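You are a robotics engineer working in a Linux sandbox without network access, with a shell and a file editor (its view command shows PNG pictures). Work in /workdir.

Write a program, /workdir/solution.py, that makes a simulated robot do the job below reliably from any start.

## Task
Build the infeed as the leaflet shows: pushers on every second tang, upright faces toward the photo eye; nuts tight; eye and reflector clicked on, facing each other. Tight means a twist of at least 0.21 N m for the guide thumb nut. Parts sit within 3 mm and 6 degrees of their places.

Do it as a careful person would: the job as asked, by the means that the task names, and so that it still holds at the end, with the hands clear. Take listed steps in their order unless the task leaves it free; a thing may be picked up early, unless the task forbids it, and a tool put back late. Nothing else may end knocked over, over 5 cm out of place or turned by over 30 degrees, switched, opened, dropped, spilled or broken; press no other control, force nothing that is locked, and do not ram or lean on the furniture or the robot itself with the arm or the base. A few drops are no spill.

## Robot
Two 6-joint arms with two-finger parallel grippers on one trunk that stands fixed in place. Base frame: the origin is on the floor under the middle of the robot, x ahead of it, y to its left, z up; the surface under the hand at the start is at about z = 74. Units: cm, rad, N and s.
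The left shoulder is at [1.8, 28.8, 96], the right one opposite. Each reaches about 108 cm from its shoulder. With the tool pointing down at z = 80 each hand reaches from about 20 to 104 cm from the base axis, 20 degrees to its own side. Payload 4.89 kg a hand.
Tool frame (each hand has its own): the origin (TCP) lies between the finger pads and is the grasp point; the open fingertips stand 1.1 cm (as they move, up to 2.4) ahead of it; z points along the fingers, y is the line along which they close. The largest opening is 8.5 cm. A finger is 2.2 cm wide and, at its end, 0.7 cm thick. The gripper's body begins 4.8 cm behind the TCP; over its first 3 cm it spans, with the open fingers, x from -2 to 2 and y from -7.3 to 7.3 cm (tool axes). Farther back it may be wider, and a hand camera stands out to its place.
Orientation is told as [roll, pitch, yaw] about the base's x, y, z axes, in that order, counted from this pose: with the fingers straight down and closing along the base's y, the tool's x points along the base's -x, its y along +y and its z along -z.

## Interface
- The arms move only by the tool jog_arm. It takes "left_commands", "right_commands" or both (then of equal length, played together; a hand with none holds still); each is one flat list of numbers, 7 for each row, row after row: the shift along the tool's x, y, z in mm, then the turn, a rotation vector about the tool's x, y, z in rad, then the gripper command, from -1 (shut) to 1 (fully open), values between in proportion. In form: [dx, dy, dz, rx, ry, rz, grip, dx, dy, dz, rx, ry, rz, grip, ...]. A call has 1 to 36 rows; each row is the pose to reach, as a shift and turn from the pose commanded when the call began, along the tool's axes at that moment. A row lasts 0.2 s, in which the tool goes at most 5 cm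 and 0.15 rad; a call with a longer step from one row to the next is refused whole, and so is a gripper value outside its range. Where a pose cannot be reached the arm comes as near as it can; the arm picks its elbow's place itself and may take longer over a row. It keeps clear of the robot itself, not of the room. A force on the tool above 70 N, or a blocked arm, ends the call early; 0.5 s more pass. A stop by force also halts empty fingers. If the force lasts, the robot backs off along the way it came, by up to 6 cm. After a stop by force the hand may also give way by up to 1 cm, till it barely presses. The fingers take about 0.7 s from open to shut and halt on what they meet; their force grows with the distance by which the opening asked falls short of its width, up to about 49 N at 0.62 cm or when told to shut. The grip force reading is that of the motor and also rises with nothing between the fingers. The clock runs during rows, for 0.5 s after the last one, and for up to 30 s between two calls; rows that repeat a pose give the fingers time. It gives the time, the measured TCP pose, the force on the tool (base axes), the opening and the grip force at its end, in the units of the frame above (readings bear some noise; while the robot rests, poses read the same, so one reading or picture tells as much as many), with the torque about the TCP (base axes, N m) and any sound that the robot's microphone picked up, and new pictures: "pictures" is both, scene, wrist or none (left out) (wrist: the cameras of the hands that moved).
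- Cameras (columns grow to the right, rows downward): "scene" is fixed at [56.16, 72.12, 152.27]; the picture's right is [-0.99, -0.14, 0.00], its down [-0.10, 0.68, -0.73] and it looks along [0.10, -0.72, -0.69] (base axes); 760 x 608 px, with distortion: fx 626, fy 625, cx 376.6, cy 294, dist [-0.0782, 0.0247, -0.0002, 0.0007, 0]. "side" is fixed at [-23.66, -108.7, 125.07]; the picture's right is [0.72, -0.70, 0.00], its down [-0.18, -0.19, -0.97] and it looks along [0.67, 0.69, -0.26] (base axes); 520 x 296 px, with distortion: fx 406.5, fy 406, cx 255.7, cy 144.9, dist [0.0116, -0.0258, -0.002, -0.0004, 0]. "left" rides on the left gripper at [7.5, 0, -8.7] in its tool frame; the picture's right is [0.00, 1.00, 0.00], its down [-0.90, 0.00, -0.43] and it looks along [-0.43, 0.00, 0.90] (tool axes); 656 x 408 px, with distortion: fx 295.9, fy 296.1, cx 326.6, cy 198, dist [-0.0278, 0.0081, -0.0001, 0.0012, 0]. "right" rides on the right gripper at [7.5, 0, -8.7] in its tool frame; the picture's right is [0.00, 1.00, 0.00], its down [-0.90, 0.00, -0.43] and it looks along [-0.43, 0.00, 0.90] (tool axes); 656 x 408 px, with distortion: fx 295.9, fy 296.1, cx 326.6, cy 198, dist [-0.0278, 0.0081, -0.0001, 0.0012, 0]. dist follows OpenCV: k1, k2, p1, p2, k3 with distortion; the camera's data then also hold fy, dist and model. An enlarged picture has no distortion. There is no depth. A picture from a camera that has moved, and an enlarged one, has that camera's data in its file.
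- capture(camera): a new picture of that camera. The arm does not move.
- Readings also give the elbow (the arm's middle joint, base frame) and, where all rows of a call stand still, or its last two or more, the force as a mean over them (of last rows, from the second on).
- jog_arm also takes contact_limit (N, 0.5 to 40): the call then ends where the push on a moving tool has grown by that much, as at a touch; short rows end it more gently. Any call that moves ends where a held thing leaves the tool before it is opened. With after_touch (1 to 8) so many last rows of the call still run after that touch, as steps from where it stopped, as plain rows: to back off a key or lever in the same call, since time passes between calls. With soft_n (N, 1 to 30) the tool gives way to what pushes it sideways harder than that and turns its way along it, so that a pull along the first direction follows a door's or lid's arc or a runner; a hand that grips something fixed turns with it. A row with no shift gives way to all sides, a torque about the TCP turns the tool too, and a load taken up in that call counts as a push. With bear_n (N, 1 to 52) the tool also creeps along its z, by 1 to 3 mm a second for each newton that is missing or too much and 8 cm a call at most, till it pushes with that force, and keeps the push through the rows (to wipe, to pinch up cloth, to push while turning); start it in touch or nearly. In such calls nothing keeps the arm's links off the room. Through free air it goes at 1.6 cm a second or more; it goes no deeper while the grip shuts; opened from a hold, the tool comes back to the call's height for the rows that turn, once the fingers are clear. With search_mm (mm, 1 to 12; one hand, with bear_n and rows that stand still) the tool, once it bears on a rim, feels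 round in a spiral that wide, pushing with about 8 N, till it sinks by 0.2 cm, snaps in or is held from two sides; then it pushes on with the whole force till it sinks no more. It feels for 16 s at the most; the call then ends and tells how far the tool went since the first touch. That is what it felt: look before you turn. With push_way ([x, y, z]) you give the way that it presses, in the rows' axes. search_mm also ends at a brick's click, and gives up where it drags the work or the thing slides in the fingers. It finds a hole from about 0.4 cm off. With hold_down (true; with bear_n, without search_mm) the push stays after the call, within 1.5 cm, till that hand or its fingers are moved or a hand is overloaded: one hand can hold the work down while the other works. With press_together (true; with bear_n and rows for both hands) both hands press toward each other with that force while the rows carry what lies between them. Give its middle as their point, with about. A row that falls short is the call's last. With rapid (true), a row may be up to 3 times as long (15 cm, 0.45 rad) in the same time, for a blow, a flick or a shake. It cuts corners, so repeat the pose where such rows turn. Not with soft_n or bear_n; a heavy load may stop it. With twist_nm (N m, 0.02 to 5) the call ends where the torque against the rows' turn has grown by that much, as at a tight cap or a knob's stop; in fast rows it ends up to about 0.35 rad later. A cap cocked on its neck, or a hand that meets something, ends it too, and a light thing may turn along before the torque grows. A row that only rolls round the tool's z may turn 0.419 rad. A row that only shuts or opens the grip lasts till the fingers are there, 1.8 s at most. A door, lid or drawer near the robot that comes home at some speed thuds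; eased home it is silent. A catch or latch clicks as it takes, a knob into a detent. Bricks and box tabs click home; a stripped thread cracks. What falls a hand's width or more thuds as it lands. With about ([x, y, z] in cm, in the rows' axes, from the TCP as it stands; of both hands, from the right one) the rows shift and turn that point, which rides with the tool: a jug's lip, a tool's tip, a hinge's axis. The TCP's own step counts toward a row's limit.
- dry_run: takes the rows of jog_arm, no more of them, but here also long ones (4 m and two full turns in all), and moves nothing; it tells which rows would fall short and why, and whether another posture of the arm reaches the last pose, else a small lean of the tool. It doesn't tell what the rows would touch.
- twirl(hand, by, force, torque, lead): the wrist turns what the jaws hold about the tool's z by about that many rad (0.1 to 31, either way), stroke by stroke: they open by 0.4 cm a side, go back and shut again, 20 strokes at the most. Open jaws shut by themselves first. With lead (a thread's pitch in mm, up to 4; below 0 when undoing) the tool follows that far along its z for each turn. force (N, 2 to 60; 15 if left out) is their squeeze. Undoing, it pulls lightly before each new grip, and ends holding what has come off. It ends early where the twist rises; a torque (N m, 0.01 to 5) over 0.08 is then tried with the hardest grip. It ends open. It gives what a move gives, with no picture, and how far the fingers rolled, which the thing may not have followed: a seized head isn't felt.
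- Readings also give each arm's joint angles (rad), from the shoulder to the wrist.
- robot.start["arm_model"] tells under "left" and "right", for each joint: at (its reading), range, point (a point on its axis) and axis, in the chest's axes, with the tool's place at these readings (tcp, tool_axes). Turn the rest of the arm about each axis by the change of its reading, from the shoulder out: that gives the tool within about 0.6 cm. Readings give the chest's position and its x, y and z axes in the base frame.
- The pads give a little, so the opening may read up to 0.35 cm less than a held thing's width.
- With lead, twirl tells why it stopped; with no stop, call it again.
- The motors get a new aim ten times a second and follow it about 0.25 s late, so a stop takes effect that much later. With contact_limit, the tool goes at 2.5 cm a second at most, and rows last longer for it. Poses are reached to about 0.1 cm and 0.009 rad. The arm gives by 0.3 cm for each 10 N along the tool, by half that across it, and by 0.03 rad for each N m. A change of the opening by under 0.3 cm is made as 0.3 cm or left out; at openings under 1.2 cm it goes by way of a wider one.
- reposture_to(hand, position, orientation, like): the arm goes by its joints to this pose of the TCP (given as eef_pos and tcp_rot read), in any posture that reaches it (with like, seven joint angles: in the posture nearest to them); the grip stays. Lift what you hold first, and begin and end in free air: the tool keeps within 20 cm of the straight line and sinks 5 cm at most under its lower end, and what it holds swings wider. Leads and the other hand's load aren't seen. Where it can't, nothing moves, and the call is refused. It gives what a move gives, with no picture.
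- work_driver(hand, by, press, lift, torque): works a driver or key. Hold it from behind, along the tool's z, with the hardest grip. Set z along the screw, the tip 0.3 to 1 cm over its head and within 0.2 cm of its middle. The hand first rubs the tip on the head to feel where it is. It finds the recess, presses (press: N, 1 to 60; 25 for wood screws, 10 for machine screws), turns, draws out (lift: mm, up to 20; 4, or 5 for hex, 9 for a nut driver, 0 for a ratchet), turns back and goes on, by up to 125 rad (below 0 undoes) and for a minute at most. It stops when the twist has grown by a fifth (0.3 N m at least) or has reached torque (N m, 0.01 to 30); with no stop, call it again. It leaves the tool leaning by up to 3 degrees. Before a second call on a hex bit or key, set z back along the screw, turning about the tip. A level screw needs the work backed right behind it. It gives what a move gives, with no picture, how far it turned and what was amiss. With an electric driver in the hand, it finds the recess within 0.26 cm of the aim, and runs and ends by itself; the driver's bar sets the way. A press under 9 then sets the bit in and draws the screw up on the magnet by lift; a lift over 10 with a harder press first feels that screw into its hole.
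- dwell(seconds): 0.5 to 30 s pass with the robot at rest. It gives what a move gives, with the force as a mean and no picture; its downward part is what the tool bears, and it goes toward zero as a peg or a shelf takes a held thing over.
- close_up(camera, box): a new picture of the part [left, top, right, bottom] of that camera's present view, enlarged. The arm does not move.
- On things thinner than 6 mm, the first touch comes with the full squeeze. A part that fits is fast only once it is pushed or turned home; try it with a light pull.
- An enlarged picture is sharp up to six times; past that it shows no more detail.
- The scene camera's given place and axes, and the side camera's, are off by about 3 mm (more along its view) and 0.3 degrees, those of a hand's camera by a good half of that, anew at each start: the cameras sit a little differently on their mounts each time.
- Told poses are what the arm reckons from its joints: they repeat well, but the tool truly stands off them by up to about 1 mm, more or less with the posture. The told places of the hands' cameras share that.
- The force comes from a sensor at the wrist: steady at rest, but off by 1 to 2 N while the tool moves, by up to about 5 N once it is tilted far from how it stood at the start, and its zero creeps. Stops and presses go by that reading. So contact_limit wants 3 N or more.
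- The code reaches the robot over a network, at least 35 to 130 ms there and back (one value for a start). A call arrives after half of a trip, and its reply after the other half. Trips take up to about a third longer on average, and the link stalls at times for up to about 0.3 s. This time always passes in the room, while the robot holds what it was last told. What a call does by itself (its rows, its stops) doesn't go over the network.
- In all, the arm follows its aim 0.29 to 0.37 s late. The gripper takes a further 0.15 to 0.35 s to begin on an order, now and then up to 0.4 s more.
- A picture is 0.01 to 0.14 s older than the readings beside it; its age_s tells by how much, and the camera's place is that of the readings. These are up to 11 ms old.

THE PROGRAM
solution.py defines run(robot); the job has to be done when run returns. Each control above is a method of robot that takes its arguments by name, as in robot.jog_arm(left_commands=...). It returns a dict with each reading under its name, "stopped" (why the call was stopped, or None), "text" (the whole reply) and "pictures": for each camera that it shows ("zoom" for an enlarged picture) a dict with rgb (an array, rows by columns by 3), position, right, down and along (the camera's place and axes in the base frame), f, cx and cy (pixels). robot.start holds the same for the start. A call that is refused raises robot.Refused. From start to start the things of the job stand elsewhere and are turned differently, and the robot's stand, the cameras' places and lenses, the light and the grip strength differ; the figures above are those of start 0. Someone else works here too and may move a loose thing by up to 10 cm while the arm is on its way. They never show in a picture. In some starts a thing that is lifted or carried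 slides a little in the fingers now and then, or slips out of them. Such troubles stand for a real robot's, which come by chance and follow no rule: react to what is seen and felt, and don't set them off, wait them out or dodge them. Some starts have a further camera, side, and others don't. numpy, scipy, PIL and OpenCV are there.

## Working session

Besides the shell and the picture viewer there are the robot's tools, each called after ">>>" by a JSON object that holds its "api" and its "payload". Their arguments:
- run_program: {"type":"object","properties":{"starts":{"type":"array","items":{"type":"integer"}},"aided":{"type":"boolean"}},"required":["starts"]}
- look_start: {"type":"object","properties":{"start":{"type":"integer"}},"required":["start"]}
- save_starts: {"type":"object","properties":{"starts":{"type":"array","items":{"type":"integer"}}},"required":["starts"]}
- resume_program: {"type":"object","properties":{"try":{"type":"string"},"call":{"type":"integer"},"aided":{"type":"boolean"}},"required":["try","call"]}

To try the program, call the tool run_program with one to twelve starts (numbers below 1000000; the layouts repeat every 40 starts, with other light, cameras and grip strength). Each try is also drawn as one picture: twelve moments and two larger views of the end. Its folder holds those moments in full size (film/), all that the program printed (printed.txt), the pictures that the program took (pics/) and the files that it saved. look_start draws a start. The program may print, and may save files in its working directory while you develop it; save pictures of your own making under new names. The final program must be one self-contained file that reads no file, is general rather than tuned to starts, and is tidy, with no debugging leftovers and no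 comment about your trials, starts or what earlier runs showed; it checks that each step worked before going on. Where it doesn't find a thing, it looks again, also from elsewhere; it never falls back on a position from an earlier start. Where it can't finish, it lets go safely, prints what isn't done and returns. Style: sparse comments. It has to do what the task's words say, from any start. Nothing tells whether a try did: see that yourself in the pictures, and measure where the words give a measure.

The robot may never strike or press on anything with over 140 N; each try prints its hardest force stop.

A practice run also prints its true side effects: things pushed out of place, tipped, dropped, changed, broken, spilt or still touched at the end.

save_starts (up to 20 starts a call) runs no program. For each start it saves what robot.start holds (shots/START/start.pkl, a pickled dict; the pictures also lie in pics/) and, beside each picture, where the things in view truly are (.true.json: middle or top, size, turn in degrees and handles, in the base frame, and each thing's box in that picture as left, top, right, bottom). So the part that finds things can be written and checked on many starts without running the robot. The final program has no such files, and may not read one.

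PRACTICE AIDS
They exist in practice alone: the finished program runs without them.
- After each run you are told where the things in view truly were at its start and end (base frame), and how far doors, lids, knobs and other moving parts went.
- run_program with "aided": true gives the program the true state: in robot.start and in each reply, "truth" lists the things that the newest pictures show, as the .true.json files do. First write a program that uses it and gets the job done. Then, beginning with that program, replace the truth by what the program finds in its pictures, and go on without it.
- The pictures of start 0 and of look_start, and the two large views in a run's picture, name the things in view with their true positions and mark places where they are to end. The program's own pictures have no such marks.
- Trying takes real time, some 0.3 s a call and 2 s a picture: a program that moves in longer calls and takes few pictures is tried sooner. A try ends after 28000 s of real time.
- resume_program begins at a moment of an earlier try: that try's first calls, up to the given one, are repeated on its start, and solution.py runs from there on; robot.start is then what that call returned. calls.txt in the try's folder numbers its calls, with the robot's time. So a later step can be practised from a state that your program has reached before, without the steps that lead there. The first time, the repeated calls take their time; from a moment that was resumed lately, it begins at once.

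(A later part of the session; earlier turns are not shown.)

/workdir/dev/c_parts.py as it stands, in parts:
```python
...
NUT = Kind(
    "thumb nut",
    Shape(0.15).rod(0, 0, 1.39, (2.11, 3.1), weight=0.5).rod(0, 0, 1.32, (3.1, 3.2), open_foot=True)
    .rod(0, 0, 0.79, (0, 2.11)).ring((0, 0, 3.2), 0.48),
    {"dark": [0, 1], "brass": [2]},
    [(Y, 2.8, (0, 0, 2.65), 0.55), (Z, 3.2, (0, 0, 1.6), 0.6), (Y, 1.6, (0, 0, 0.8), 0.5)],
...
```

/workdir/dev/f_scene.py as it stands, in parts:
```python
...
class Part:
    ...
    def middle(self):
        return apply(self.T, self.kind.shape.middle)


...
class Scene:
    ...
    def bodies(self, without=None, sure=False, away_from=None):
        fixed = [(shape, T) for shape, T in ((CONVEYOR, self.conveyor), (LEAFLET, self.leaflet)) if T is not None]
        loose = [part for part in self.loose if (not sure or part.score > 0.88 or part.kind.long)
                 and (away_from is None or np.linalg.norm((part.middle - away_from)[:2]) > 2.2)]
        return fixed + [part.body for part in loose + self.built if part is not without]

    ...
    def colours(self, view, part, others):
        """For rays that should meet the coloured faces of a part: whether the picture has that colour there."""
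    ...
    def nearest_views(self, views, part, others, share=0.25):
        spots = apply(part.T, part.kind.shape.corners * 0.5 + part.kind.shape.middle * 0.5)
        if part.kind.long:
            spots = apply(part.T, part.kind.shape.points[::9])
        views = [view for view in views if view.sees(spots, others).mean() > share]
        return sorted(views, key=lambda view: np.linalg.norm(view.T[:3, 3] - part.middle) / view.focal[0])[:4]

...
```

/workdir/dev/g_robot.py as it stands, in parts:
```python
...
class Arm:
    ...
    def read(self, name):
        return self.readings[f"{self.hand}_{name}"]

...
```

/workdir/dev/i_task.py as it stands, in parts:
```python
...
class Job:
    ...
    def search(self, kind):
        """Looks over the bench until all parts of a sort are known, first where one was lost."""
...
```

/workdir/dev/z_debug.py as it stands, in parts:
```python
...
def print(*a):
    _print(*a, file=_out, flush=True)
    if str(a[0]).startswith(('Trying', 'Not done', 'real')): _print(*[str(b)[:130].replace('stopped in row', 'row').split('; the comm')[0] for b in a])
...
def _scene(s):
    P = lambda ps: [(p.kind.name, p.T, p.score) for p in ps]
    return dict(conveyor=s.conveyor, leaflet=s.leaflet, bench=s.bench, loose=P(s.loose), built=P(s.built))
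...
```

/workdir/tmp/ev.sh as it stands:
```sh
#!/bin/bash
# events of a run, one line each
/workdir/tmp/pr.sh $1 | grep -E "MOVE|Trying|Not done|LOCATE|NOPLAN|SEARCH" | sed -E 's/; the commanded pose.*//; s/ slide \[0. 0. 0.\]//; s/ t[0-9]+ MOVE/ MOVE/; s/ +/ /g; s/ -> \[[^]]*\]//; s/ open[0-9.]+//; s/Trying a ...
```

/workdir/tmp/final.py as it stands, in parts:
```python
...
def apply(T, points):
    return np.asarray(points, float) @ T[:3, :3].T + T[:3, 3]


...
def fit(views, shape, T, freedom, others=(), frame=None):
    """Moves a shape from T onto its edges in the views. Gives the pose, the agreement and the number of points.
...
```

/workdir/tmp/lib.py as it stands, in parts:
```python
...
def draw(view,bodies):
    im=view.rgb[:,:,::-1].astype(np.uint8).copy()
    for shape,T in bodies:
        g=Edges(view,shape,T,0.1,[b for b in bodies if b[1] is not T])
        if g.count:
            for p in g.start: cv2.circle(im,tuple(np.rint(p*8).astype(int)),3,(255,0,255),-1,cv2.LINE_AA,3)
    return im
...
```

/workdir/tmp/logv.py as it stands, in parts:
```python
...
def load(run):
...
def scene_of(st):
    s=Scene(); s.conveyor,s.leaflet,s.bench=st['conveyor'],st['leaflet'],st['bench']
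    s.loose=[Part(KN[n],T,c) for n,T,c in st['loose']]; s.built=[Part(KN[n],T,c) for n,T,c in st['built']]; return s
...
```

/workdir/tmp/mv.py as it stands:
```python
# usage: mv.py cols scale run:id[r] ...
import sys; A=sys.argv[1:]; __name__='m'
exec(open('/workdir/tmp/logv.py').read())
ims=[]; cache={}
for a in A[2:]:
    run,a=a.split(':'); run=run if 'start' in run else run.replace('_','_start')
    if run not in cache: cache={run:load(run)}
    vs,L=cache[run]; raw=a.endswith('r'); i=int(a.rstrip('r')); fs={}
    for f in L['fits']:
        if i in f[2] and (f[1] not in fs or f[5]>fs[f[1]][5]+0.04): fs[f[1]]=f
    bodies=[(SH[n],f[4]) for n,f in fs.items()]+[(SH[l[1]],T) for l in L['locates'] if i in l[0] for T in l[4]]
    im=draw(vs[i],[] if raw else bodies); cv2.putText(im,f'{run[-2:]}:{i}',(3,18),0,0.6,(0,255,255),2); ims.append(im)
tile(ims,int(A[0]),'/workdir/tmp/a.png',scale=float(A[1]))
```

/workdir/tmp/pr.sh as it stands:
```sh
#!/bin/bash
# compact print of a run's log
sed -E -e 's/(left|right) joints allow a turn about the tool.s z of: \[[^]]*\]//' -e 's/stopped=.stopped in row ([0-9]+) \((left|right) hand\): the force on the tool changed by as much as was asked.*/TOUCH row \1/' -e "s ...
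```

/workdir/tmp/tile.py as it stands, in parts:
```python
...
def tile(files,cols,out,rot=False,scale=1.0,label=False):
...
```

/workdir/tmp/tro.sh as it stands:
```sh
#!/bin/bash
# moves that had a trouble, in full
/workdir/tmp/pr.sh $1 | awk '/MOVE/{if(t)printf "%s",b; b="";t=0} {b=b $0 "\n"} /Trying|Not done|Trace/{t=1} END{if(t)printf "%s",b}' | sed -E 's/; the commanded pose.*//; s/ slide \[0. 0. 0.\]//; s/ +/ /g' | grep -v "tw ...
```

```bash
cd /workdir && tmp/tro.sh 026_start94 330 | head -44; echo; tmp/ev.sh 026_start87 | tail -32
```

```text
#147 t242 MOVE side guide right [ 67.34 -39.3 75.03] s0.99 -> [77.46 -3.29 79.59] final w0.4 open2.0 lean 0,0 cost 0.0
 fit inspect side guide v[62] d[ 0.01 -0.08 0. ] r[ 0. 0. -0.] s0.88 n296
 fit take side guide v[63] d[-0.04 -0.02 0. ] r[0. 0. 0.] s0.75 n155
 #154 grip 0.0 -> gap 0.4 37.6 F [0.7 0. 0.2]
 #155 jog_arm {'contact_limit': 15} tcp [ 66.84 -38.08 78.46] F [ 0.2 -1.1 0.2] gap 0.63 stopped='stopped in row 4 (right hand): the force on the tool passed its limit at 177 N (the readings are from after the stop)
Trying again: the side guide did not come up freely
 #155 RECOVER tcp [ 66.84 -38.08 78.46] conveyor [73.96 -3.29 78.4 ]
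 #156 jog_arm {} tcp [ 66.86 -38.18 78.41] F [ 0.3 -0.4 1.6] gap 0.0 stopped=None stops so far: 1, the hardest at 177 N
 #157 jog_arm {} tcp [ 66.86 -38.18 78.42] F [-0.2 -0.1 0.1] gap 0.59 stopped=None stops so far: 1, the hardest at 177 N
 #157 grip 0.6 -> gap 0.59 0.0 F [-0.2 -0.1 0.1]
 #158 jog_arm {} tcp [ 66.82 -38.17 85.87] F [0.1 0.4 0. ] gap 0.59 stopped=None stops so far: 1, the hardest at 177 N
 #158 SEARCH side guide from view 64
 #159 jog_arm {} tcp [ 66.93 -38.22 92.94] F [ 0.5 0.2 -0.2] gap 8.51 stopped=None stops so far: 1, the hardest at 177 N
 #161 jog_arm {} tcp [ 66.49 -43.74 93.51] F [ 0.4 0.2 -0.1] gap 8.51 stopped=None stops so far: 1, the hardest at 177 N
 #163 jog_arm {} tcp [ 63.06 -40.78 93.55] F [0.7 0.2 0.4] gap 8.51 stopped=None stops so far: 1, the hardest at 177 N
 #165 jog_arm {} tcp [ 66.47 -37.83 93.54] F [0. 0.2 0.4] gap 8.51 stopped=None stops so far: 1, the hardest at 177 N
 #166 LOCATE side guide v[64, 65, 66, 67] 4s [ 67.39 -39.3 75.03] down [-0. -0. -1.] s1.08
#277 t769 MOVE thumb nut left [82.28 5.38 75.6 ] s0.81 -> [ 70.44 -11.78 79.96] final w2.8 open4.4 lean 0,0 cost 0.1
 #278 jog_arm {} tcp [82.31 5.36 86.13] F [-0.9 -0.6 1.3] gap 8.48 stopped=None stops so far: 1, the hardest at 177 N
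 fit inspect thumb nut v[104, 105] d[0. 0. 0.] r[0. 0. 0.] s0.60 n316
 #281 jog_arm {} tcp [82.29 5.35 85.47] F [-1.1 -0.1 1.3] gap 4.49 stopped=None stops so far: 1, the hardest at 177 N
 #282 jog_arm {'contact_limit': 8} tcp [82.3 5.34 78.49] F [-1.1 -0.4 0.9] gap 4.49 stopped=None stops so far: 1, the hardest at 177 N
 fit take thumb nut v[106] d[0. 0. 0.] r[0. 0. 0.] s0.00 n0
Trying again: the thumb nut is not between the fingers
 #283 RECOVER tcp [82.3 5.35 78.46] conveyor [73.96 -3.29 78.4 ]
 #284 jog_arm {} tcp [82.31 5.34 78.5 ] F [-1.2 -0.4 0.9] gap 4.49 stopped=None stops so far: 1, the hardest at 177 N
 #285 jog_arm {} tcp [82.31 5.34 78.5 ] F [-1.1 -0.4 0.9] gap 5.08 stopped=None stops so far: 1, the hardest at 177 N
 #285 grip 5.1 -> gap 5.08 0.1 F [-1.1 -0.4 0.9]
 #286 jog_arm {} tcp [82.3 5.34 85.98] F [-0.9 -0.2 0.2] gap 5.08 stopped=None stops so far: 1, the hardest at 177 N
 #286 SEARCH thumb nut from view 107
 #287 jog_arm {} tcp [82.27 5.35 93. ] F [-1. 0. 0.] gap 8.51 stopped=None stops so far: 1, the hardest at 177 N
#288 t783 MOVE thumb nut left [82.26 5.48 75.6 ] s0.77 -> [ 70.44 -11.78 79.96] final w2.8 open4.4 lean 0,0 cost 1.1
 #289 jog_arm {} tcp [82.25 5.42 86.12] F [-0.5 -0.1 0.8] gap 8.51 stopped=None stops so far: 1, the hardest at 177 N
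 fit inspect thumb nut v[108, 109] d[ 0.02 -0.09 0. ] r[0. 0. 0.] s0.57 n314
 #292 jog_arm {} tcp [82.26 5.41 85.42] F [-0.4 -0.4 0.9] gap 4.39 stopped=None stops so far: 1, the hardest at 177 N
 #293 jog_arm {'contact_limit': 8} tcp [82.28 5.4 78.49] F [-0.6 0.1 1.3] gap 4.39 stopped=None stops so far: 1, the hardest at 177 N
 fit take thumb nut v[110] d[0. 0. 0.] r[0. 0. 0.] s0.00 n0
Trying again: the thumb nut is not between the fingers
 #294 RECOVER tcp [82.27 5.4 78.48] conveyor [73.96 -3.29 78.4 ]
 #295 jog_arm {} tcp [82.28 5.4 78.49] F [-0.3 0.3 1.4] gap 4.39 stopped=None stops so far: 1, the hardest at 177 N
 #296 jog_arm {} tcp [82.28 5.39 78.49] F [-0.4 0. 1.2] gap 5.02 stopped=None stops so far: 1, the hardest at 177 N
 #296 grip 5.0 -> gap 5.02 0.1 F [-0.4 0. 1.2]
 #297 jog_arm {} tcp [82.27 5.37 85.93] F [-0.9 -0.3 0.8] gap 5.02 stopped=None stops so far: 1, the hardest at 177 N
 #297 SEARCH thumb nut from view 111

  ! the left arm was stopped on its way: stopped in row 12 (left hand): the held thing left the tool
 #137 SEARCH pusher from view 59
 #145 LOCATE pusher v[59, 60, 61, 62] 2s [90.56 -6.08 74.79] down [-0. 1. -0.] s1.03
#145 MOVE pusher right [90.56 -6.08 74.79] s1.03 staging w4.6 lean 0,0 cost 10.2
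#159 MOVE pusher right [66.06 1.71 74.79] s1.18 staging w2.2 lean 37,52 cost 8.2
#173 MOVE pusher left [66.06 1.71 76.28] s1.09 final w1.6 lean 0,0 cost 0.0
#193 MOVE wear strip left [82.73 38.33 74.59] s1.08 final w4.8 lean 0,0 cost 0.0
  ! the fingers met something on the way to the wear strip
 #200 SEARCH wear strip from view 78
 #208 LOCATE wear strip v[78, 79, 80, 81] 3s [81.03 32.1 74.59] down [-0. -0. -1.] s1.02
#208 MOVE wear strip left [81.03 32.1 74.59] s1.02 final w4.8 lean 0,0 cost 0.0
#225 MOVE wear strip left [76.29 19.82 74.59] s1.01 staging w4.8 lean 0,0 cost 5.8
#237 MOVE wear strip right [63.07 22.71 74.59] s0.99 final w4.8 lean 0,0 cost 0.0
#256 MOVE side guide right [82.12 -31.04 75.03] s1.06 final w0.4 lean 0,0 cost 0.0
#273 MOVE side guide left [67.86 -21.54 75.03] s1.06 final w0.4 lean 0,0 cost 0.0
#291 MOVE thumb nut left [70.58 -7.47 75.6 ] s1.02 final w2.8 lean 0,0 cost 0.0
#316 MOVE thumb nut right [88.35 -12.75 75.6 ] s1.05 final w2.8 lean 0,0 cost 0.0
#343 MOVE thumb nut left [70.78 10.1 75.6 ] s1.07 final w2.8 lean 0,0 cost 0.1
#370 NOPLAN thumb nut 0s
 #370 SEARCH thumb nut from view 132
 #402 LOCATE thumb nut v[140, 141, 142, 143] 6s
 #411 LOCATE thumb nut v[144, 145, 146, 147] 5s [78.57 -9.63 79.61] down [0.99 -0. -0.11] s0.95
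#411 NOPLAN thumb nut 13s [78.57 -9.63 79.61] down [0.99 -0. -0.11]
 #411 SEARCH thumb nut from view 148
 #422 LOCATE thumb nut v[149, 150, 151, 152] 5s [76.58 -9.3 78.75] down [1. -0. -0.08] s0.82
#422 NOPLAN thumb nut 16s [76.58 -9.3 78.75] down [1. -0. -0.08]
 #422 SEARCH thumb nut from view 153
 #434 LOCATE thumb nut v[154, 155, 156, 157] 5s [76.46 -7.8 78.79] down [1. 0. 0.06] s0.83
#434 NOPLAN thumb nut 17s [76.46 -7.8 78.79] down [1. 0. 0.06]
 #434 SEARCH thumb nut from view 158
 #446 LOCATE thumb nut v[159, 160, 161, 162] 4s [76.65 -9.61 78.74] down [0.99 -0. -0.11] s0.83
Not done: a thumb nut could not be brought to its place. Still to fit: 1 x thumb nut, 1 x photo eye, 1 x reflector.
```

```bash
cd /workdir && grep -l "hardest" runs/*/log.txt runs/*/printed.txt 2>/dev/null; grep -n "#155" runs/026_start94/log.txt | cut -c1-900; tmp/ev.sh 026_start87 | head -12;  python - <<'E'
__name__='m'
exec(open('/workdir/tmp/logv.py').read())
vs,L=load('026_start87')
for n,st in L['states'].items(): print(n,[(apply(T,NUT.shape.middle).round(0)[:2].tolist(),round(float(c),2)) for k,T,c in st['loose'] if k=='thumb nut'])
E
python tmp/mv.py 3 0.66 026_94:62 026_94:63 026_94:64r 026_87:144 026_87:146 026_87:147 026_87:151 026_87:156 026_94:106r
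```

```text
runs/026_start94/log.txt
76:   #155 jog_arm {'contact_limit': 15} tcp [ 66.84 -38.08  78.46] F [ 0.2 -1.1  0.2] gap 0.63 stopped='stopped in row 4 (right hand): the force on the tool passed its limit at 177 N (the readings are from after the stop); the commanded pose is now the measured one' stops so far: 1, the hardest at 177 N | stopped in row 4 (right hand): the force on the tool passed its limit at 177 N (the readings are from after the stop); the commanded pose is now the measured one
78:   #155 RECOVER tcp [ 66.84 -38.08  78.46] conveyor [73.96 -3.29 78.4 ]
 #33 SEARCH side guide from view 18
 #44 LOCATE side guide v[19, 20, 21, 22] 11s
 #56 LOCATE side guide v[24, 25, 26, 27] 10s [67.83 -21.54 75.03] down [-0. -0. -1.] s0.99
 #64 LOCATE side guide v[28, 29, 30, 31] 4s [82.12 -31.04 75.03] down [-0. -0. -1.] s1.06
#64 MOVE pusher left [58.82 19.82 76.28] s1.18 final w1.6 lean 0,0 cost 0.0
#85 MOVE pusher left [68.62 3.57 76.28] s1.15 final w1.6 lean 0,0 cost 0.0
#104 MOVE pusher right [58.87 5. 76.28] s1.11 final w1.6 lean 0,0 cost 0.0
#124 MOVE pusher left [91.52 -4.03 76.28] s1.05 final w1.6 lean 18,18 cost 2.8
  ! the left arm was stopped on its way: stopped in row 12 (left hand): the held thing left the tool
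 #137 SEARCH pusher from view 59
 #145 LOCATE pusher v[59, 60, 61, 62] 2s [90.56 -6.08 74.79] down [-0. 1. -0.] s1.03
#145 MOVE pusher right [90.56 -6.08 74.79] s1.03 staging w4.6 lean 0,0 cost 10.2
33 [([71.0, 10.0], 0.9), ([71.0, -7.0], 1.02), ([62.0, -38.0], 1.13), ([88.0, -13.0], 1.01)]
64 [([62.0, -38.0], 1.13), ([71.0, 10.0], 0.97), ([71.0, -7.0], 1.08), ([88.0, -13.0], 1.07)]
85 [([62.0, -38.0], 1.13), ([71.0, -7.0], 1.08), ([88.0, -13.0], 1.07), ([71.0, 10.0], 1.01)]
104 [([62.0, -38.0], 1.13), ([88.0, -13.0], 1.07), ([71.0, -7.0], 1.06), ([71.0, 10.0], 1.04)]
124 [([62.0, -38.0], 1.13), ([88.0, -13.0], 1.07), ([71.0, -7.0], 0.97), ([71.0, 10.0], 1.04)]
137 [([62.0, -38.0], 1.13), ([71.0, -7.0], 0.97), ([71.0, 10.0], 1.04), ([88.0, -13.0], 1.06)]
145 [([62.0, -38.0], 1.13), ([71.0, -7.0], 0.97), ([71.0, 10.0], 1.13), ([88.0, -13.0], 1.02)]
159 [([62.0, -38.0], 1.13), ([71.0, -7.0], 0.97), ([71.0, 10.0], 1.13), ([88.0, -13.0], 1.01)]
173 [([88.0, -13.0], 1.01), ([62.0, -37.0], 0.96), ([70.0, -7.0], 1.04), ([71.0, 10.0], 0.91)]
193 [([88.0, -13.0], 1.01), ([62.0, -37.0], 0.96), ([71.0, -7.0], 0.98), ([71.0, 10.0], 1.08)]
200 [([88.0, -13.0], 1.01), ([62.0, -37.0], 0.96), ([71.0, -7.0], 0.98), ([71.0, 10.0], 1.08)]
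208 [([88.0, -13.0], 1.01), ([62.0, -37.0], 0.96), ([71.0, -7.0], 0.98), ([71.0, 10.0], 1.08)]
225 [([88.0, -13.0], 1.01), ([62.0, -37.0], 0.96), ([71.0, -7.0], 0.98), ([71.0, 10.0], 1.08)]
237 [([88.0, -13.0], 1.01), ([62.0, -37.0], 0.96), ([71.0, -7.0], 0.98), ([71.0, 10.0], 1.02)]
256 [([88.0, -13.0], 1.01), ([62.0, -37.0], 0.96), ([71.0, -7.0], 0.98), ([71.0, 10.0], 1.02)]
273 [([62.0, -37.0], 0.96), ([71.0, -7.0], 0.98), ([71.0, 10.0], 1.02), ([88.0, -13.0], 1.05)]
291 [([71.0, 10.0], 1.02), ([88.0, -13.0], 1.05), ([71.0, -7.0], 1.02)]
316 [([88.0, -13.0], 1.05), ([71.0, 10.0], 1.07)]
343 [([71.0, 10.0], 1.07)]
370 []
411 []
422 []
434 []
```

View /workdir/tmp/a.png

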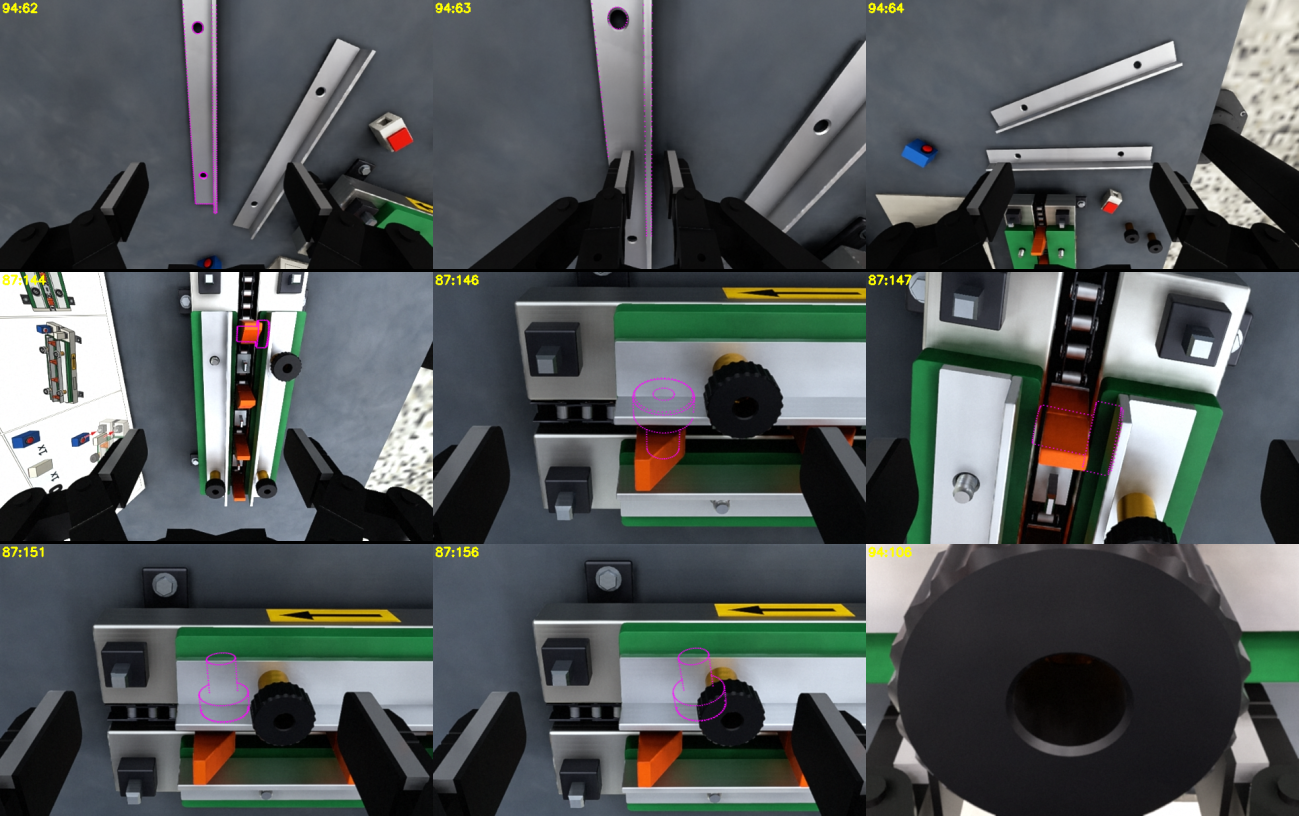

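```bash
cd /workdir && sed -n '150,158p' runs/026_start94/calls.txt; tmp/pr.sh 026_start94 | sed -n '70,76p' | cut -c1-200; cat dev/[a-i]_*.py dev/z_debug.py > solution.py; cat >> solution.py <<'E'
def _run(robot):
    def show(r): print('real', r['right_eef_pos'], r['right_force'], r['right_ft_torque'], r['right_finger_gap'], r['right_finger_force'], r['stopped'])
    show(robot.start)
    robot.capture(camera='right')
    rows = sum(([0, 0, -z, 0, 0, 0, -1] for z in (3, 3, 12, 21, 30)), [])
    show(robot.jog_arm(right_commands=rows, contact_limit=15, pictures='wrist'))
E
```

```text
150 262.0 s capture
151 264.4 s jog_arm
152 268.1 s jog_arm
153 268.2 s capture
154 270.0 s jog_arm
155 271.7 s jog_arm
156 273.5 s jog_arm
157 275.3 s jog_arm
158 276.6 s jog_arm
     fit check_place wear strip v[61] d[ 0.04 -0.01  0.06] r[0.  0.  0.2] s0.79 n211
     fit check_place wear strip v[61] d[ 0.03 -0.01  0.14] r[-0.  -0.5  0.3] s0.81 n211
#147 t242 MOVE side guide right [ 67.34 -39.3   75.03] s0.99 -> [77.46 -3.29 79.59] final w0.4 open2.0 lean 0,0 slide [0. 0. 0.] cost 0.0
     fit inspect side guide v[62] d[ 0.01 -0.08  0.  ] r[ 0.  0. -0.] s0.88 n296
     fit take side guide v[63] d[-0.04 -0.02  0.  ] r[0. 0. 0.] s0.75 n155
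   #154 grip 0.0 -> gap 0.4 37.6 F [0.7 0.  0.2]
   #155 jog_arm {'contact_limit': 15} tcp [ 66.84 -38.08  78.46] F [ 0.2 -1.1  0.2] gap 0.63 stopped='stopped in row 4 (right hand): the force on the tool passed its limit at 177 N (the readings are f
```

>>> {"api": "resume_program", "payload": {"try": "026_start94", "call": 154}}

```text
start 94: the program ran to its end; ended at 272 s after 3 calls; force stops 0; side effects: none; picture: runs/027_start94/film.png
truly, at the start (base frame, cm): chain pusher middle [50.8, 12.6, 76.3], turned 174.0 degrees; chain pusher middle [63.4, -11.0, 76.3], turned 34.0 degrees; chain pusher middle [66.8, -5.3, 76.3], turned 1.0 degrees; chain pusher middle [53.5, -16.7, 76.3], turned -63.0 degrees; wear strip middle [71.6, 19.6, 74.6], turned 168.0 degrees; side guide middle [69.1, -28.2, 75.0], turned 2.0 degrees; wear strip middle [64.4, 38.6, 74.6], turned 175.0 degrees; side guide middle [67.5, -39.4, 75.0], turned 22.0 degrees; guide thumb nut middle [57.2, -11.4, 75.6], turned -44.0 degrees; guide thumb nut middle [52.2, -8.3, 75.6], turned 98.0 degrees; guide thumb nut middle [82.3, 5.4, 75.6], turned -111.0 degrees; guide thumb nut middle [60.7, 7.4, 75.6], turned -89.0 degrees; photo eye middle [93.3, -28.9, 75.2], turned 143.0 degrees; reflector middle [61.6, -18.8, 75.1], turned 154.0 degrees
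truly, at the end (base frame, cm): chain pusher middle [74.0, 8.1, 80.5], turned -90.0 degrees; chain pusher middle [74.0, 0.5, 80.5], turned -90.0 degrees; chain pusher middle [74.0, -7.2, 80.5], turned -90.0 degrees; chain pusher middle [74.0, -14.8, 80.5], turned -90.0 degrees; wear strip middle [70.5, -3.4, 79.1], turned -90.0 degrees; side guide middle [69.1, -28.2, 75.0], turned 2.0 degrees; wear strip middle [77.5, -3.3, 79.1], turned 90.0 degrees; side guide middle [67.4, -39.0, 75.0], turned 21.0 degrees; guide thumb nut middle [57.2, -11.4, 75.6], turned -44.0 degrees; guide thumb nut middle [52.2, -8.3, 75.6], turned 98.0 degrees; guide thumb nut middle [82.3, 5.4, 75.6], turned -111.0 degrees; guide thumb nut middle [60.7, 7.4, 75.6], turned -89.0 degrees; photo eye middle [93.3, -28.9, 75.2], turned 143.0 degrees; reflector middle [61.6, -18.8, 75.1], turned 154.0 degrees
real [66.88, -38.13, 77.11] [0.7, 0.0, 0.2] [0.04, 0.1, 0.01] 0.4 37.2 None
real [66.89, -38.14, 80.16] [0.3, -0.8, -0.2] [0.13, 0.04, 0.0] 0.0 32.1 row 5 (right hand): the held thing left the tool
real time 4 cpu 2 MB 103
```

```bash
cd /workdir && cat dev/[a-i]_*.py dev/z_debug.py > solution.py; cat >> solution.py <<'E'
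def _run(robot):
    ims = []
    def show(r):
        print('real', r['time_s'], r['right_eef_pos'], r['right_force'], r['right_ft_torque'], r['right_finger_gap'], r['right_finger_force'], r['stopped'])
        ims.append(cv2.resize(next(iter(robot.close_up(camera='right', box=[200, 120, 460, 400])['pictures'].values()))['rgb'][:, :, ::-1], (260, 280)))
    show(robot.start)
    for k in range(9):
        show(robot.jog_arm(right_commands=[0, 0, -3.5, 0, 0, 0, -1], contact_limit=15))
    cv2.imwrite('steps.png', np.vstack([np.hstack(ims[:5]), np.hstack(ims[5:])]))
E
```

```text
(no output)
```

>>> {"api": "resume_program", "payload": {"try": "026_start94", "call": 154}}

```text
start 94: the program ran to its end; ended at 280 s after 20 calls; force stops 0; side effects: infeed rail is still touched; picture: runs/028_start94/film.png
truly, at the start (base frame, cm): chain pusher middle [50.8, 12.6, 76.3], turned 174.0 degrees; chain pusher middle [63.4, -11.0, 76.3], turned 34.0 degrees; chain pusher middle [66.8, -5.3, 76.3], turned 1.0 degrees; chain pusher middle [53.5, -16.7, 76.3], turned -63.0 degrees; wear strip middle [71.6, 19.6, 74.6], turned 168.0 degrees; side guide middle [69.1, -28.2, 75.0], turned 2.0 degrees; wear strip middle [64.4, 38.6, 74.6], turned 175.0 degrees; side guide middle [67.5, -39.4, 75.0], turned 22.0 degrees; guide thumb nut middle [57.2, -11.4, 75.6], turned -44.0 degrees; guide thumb nut middle [52.2, -8.3, 75.6], turned 98.0 degrees; guide thumb nut middle [82.3, 5.4, 75.6], turned -111.0 degrees; guide thumb nut middle [60.7, 7.4, 75.6], turned -89.0 degrees; photo eye middle [93.3, -28.9, 75.2], turned 143.0 degrees; reflector middle [61.6, -18.8, 75.1], turned 154.0 degrees
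truly, at the end (base frame, cm): chain pusher middle [74.0, 8.1, 80.5], turned -90.0 degrees; chain pusher middle [74.0, 0.5, 80.5], turned -90.0 degrees; chain pusher middle [74.0, -7.2, 80.5], turned -90.0 degrees; chain pusher middle [74.0, -14.8, 80.5], turned -90.0 degrees; wear strip middle [70.5, -3.4, 79.1], turned -90.0 degrees; side guide middle [69.1, -28.2, 75.0], turned 2.0 degrees; wear strip middle [77.5, -3.3, 79.1], turned 90.0 degrees; side guide middle [67.4, -39.4, 78.3], turned 21.0 degrees; guide thumb nut middle [57.2, -11.4, 75.6], turned -44.0 degrees; guide thumb nut middle [52.2, -8.3, 75.6], turned 98.0 degrees; guide thumb nut middle [82.3, 5.4, 75.6], turned -111.0 degrees; guide thumb nut middle [60.7, 7.4, 75.6], turned -89.0 degrees; photo eye middle [93.3, -28.9, 75.2], turned 143.0 degrees; reflector middle [61.6, -18.8, 75.1], turned 154.0 degrees
real 270.0 [66.88, -38.13, 77.11] [0.7, 0.0, 0.2] [0.04, 0.1, 0.01] 0.4 37.2 None
real 271.1 [66.87, -38.13, 77.47] [0.2, 0.0, -1.8] [0.02, 0.04, 0.01] 0.4 36.9 None
real 272.2 [66.86, -38.14, 77.8] [-0.1, -0.1, -1.5] [0.03, 0.0, 0.0] 0.4 37.0 None
real 273.2 [66.86, -38.14, 78.19] [0.0, 0.3, -1.6] [-0.01, 0.0, -0.01] 0.4 37.4 None
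real 274.3 [66.86, -38.15, 78.53] [0.3, -0.2, -1.8] [0.04, 0.05, 0.0] 0.4 37.1 None
real 275.4 [66.86, -38.14, 78.83] [0.2, 0.0, -1.6] [0.02, 0.04, 0.01] 0.4 37.4 None
real 276.5 [66.85, -38.14, 79.27] [0.3, 0.1, -2.1] [0.0, 0.04, 0.02] 0.4 37.2 None
real 277.6 [66.88, -38.15, 79.61] [0.3, -0.3, -1.6] [0.05, 0.03, 0.0] 0.4 37.1 None
real 278.6 [66.85, -38.14, 79.93] [0.3, 0.0, -1.3] [0.02, 0.06, -0.01] 0.4 37.2 None
real 279.7 [66.87, -38.16, 80.3] [0.1, 0.3, -1.9] [-0.01, 0.02, -0.02] 0.4 37.7 None
real time 11 cpu 2 MB 107
```

View /workdir/runs/028_start94/steps.png

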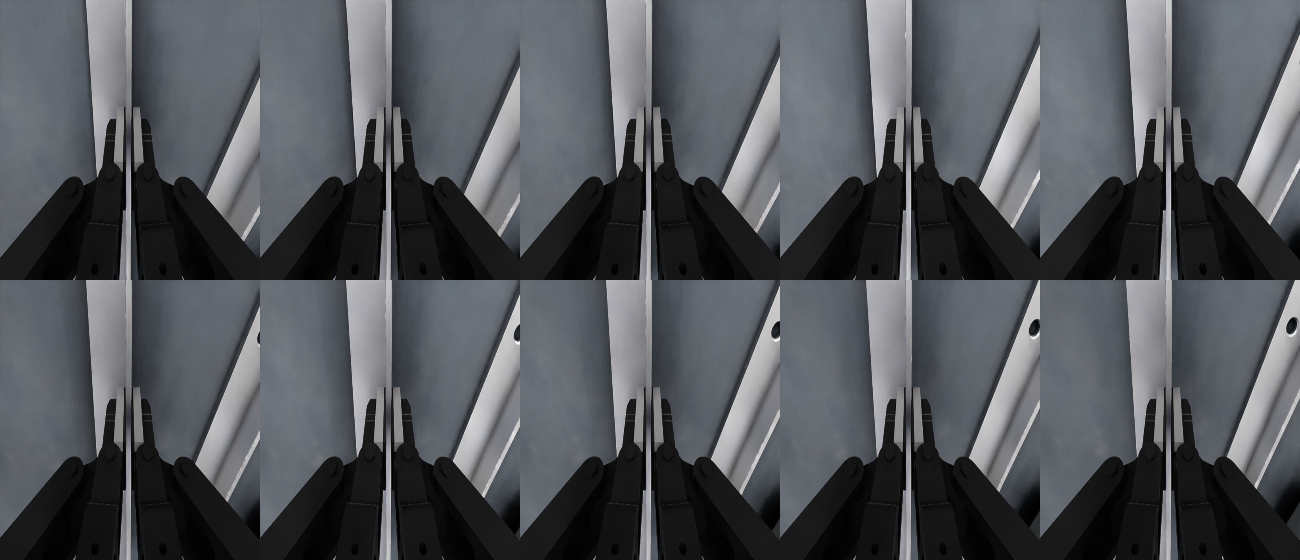

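```bash
cd /workdir && python - <<'E'
import glob,re
for f in sorted(glob.glob('runs/0[12]*/log.txt')):
    if f[5:8] in ('014','015','016','022','023','027','028'): continue
    kind=None; z0=None
    for l in open(f):
        m=re.search(r'MOVE (.*?) (left|right) ',l)
        if m: kind=m[1]; w=re.search(r' w([\d.]+)',l)[1]
        if 'jog_arm' in l and ('held thing left' in l or 'passed its limit' in l):
            print(f[5:-8],kind,w,re.search(r'\{.*?\}',l)[0][:30],'z',re.search(r'tcp \[(.*?)\]',l)[1].split()[2],'gap',re.search(r'gap ([\d.]+)',l)[1],re.search(r'row \d+',l)[0],'LIMIT' if 'limit at' in l else '')
E
tmp/ev.sh 026_start95 | tail -22
```

```text
012_start10 photo eye 3.6 {} z 89.98 gap 0.0 row 15 
012_start16 wear strip 4.8 {'contact_limit': 15} z 78.47 gap 3.56 row 5 
012_start16 side guide 0.4 {} z 88.92 gap 0.0 row 6 
012_start16 side guide 0.4 {'contact_limit': 15} z 80.2 gap 0.0 row 5 
012_start16 photo eye 3.6 {} z 88.3 gap 0.48 row 5 
018_start63 pusher 1.6 {} z 89.66 gap 0.0 row 11 
018_start63 side guide 0.4 {} z 87.84 gap 0.0 row 4 
019_start47 wear strip 4.8 {} z 88.06 gap 0.92 row 5 
019_start47 reflector 2.4 {} z 89.01 gap 0.0 row 8 
019_start60 side guide 0.4 {} z 88.84 gap 0.0 row 8 
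020_start60 pusher 1.6 {} z 89.56 gap 0.0 row 7 
020_start62 reflector 2.4 {'contact_limit': 6} z 83.27 gap 0.0 row 7 
024_start73 pusher 1.6 {} z 88.42 gap 0.0 row 4 
024_start73 photo eye 3.6 {} z 89.35 gap 0.0 row 13 
024_start74 wear strip 4.8 {} z 87.87 gap 0.0 row 6 
024_start74 wear strip 4.8 {} z 87.55 gap 3.29 row 4 
025_start79 pusher 1.6 {} z 89.52 gap 0.0 row 17 
025_start80 pusher 1.6 {} z 89.61 gap 0.0 row 5 
025_start80 reflector 2.4 {'contact_limit': 6} z 87.23 gap 0.0 row 3 
026_start86 wear strip 4.8 {} z 87.94 gap 2.44 row 16 
026_start87 pusher 1.6 {} z 89.66 gap 0.0 row 12 
026_start93 thumb nut 2.8 {} z 90.05 gap 0.0 row 5 
026_start93 reflector 2.4 {} z 89.97 gap 0.0 row 18 
026_start94 side guide 0.4 {'contact_limit': 15} z 78.46 gap 0.63 row 4 LIMIT
026_start94 photo eye 3.6 {} z 87.26 gap 0.92 row 4 
026_start95 thumb nut 2.8 {} z 89.68 gap 0.0 row 4 
#175 MOVE pusher left [59.74 -0.05 76.28] s1.17 final w2.2 lean 0,0 cost 1.3
#195 MOVE wear strip left [71.65 20.35 74.59] s1.07 final w4.8 lean 0,0 cost 0.0
#212 MOVE wear strip left [69.55 33.69 74.59] s1.13 final w4.8 lean 0,0 cost 0.0
#229 MOVE side guide right [78.26 -48.14 75.03] s0.85 final w0.4 lean 0,0 cost 0.0
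#247 MOVE side guide right [77.14 -36.07 75.03] s0.84 final w0.4 lean 0,0 cost 0.0
#264 MOVE thumb nut right [56.8 5.41 75.6 ] s1.10 final w2.8 lean 0,0 cost 0.0
  ! the right arm was stopped on its way: stopped in row 4 (right hand): the held thing left the tool
 #276 SEARCH thumb nut from view 111
#278 MOVE thumb nut right [60.25 -9.31 75.6 ] s0.99 final w2.8 lean 0,0 cost 0.0
#304 MOVE thumb nut right [81.71 -8.56 75.6 ] s0.73 final w2.8 lean 0,0 cost 0.1
#329 MOVE thumb nut right [48.11 3.28 75.6 ] s1.03 final w2.8 lean 0,0 cost 0.0
#354 NOPLAN thumb nut 0s
 #354 SEARCH thumb nut from view 136
 #362 LOCATE thumb nut v[136, 137, 138, 139] 6s
 #368 LOCATE thumb nut v[136, 140, 141, 142] 6s
 #377 LOCATE thumb nut v[143, 144, 145, 146] 5s [66.38 1.55 75.2 ] down [0.96 -0. -0.27] s0.94
#377 MOVE thumb nut right [66.38 1.55 75.2 ] s0.94 staging w2.8 lean 29,45 slide [-0.42 -0.42 0. ] cost 6.0
#392 MOVE thumb nut left [60.97 20.63 75.6 ] s0.98 final w2.8 lean 0,0 cost 0.0
#418 MOVE photo eye right [68.11 -28.97 75.18] s0.99 staging w3.6 lean 45,45 cost 7.9
#433 MOVE photo eye right [58.01 -27.37 75.8 ] s1.09 final w2.4 lean 0,0 cost 0.0
#453 MOVE reflector right [50.27 -38.04 75.06] s0.85 staging w2.4 lean 37,52 cost 7.6
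#466 MOVE reflector right [58.01 -27.37 75.8 ] s1.06 final w2.4 lean 0,0 cost 0.0
```

```bash
cd /workdir && python - <<'E'
__name__='m'
exec(open('/workdir/tmp/logv.py').read())
vs,L=load('026_start95')
ids=[f[2][0] for f in L['fits'] if f[0]=='check_place' and f[1]=='thumb nut']; print(ids,len(vs))
last=cv2.resize(cv2.imread(sorted(glob.glob('/workdir/runs/026_start95/pics/*_scene.png'))[-1]),(656,408))
ims=[draw(vs[ids[-1]-1],[]),last]
vs,L=load('026_start87'); st=L['states'][273]; s=scene_of(st)
i=[f[2][0] for f in L['fits'] if f[0]=='inspect' and f[1]=='side guide'][-1]
p=[p for p in s.loose if p.kind is NUT and p.middle[1]<-30][0]
others=s.bodies(p); near=s.nearest_views([vs[i]],p,others,0.7); print(len(near), fit(near,NUT.shape,p.T,(0.4,0.4,0,0,0,0),others)[1:], s.colours(vs[i],p,others).mean())
ims.append(draw(vs[i],[p.body]))
tile(ims,3,'/workdir/tmp/a.png',scale=0.75)
E
```

```text
[119, 119, 127, 127, 135, 135, 157, 157] 180
1 (np.float64(0.33464405514358636), 201) 0.9871244635193133
```

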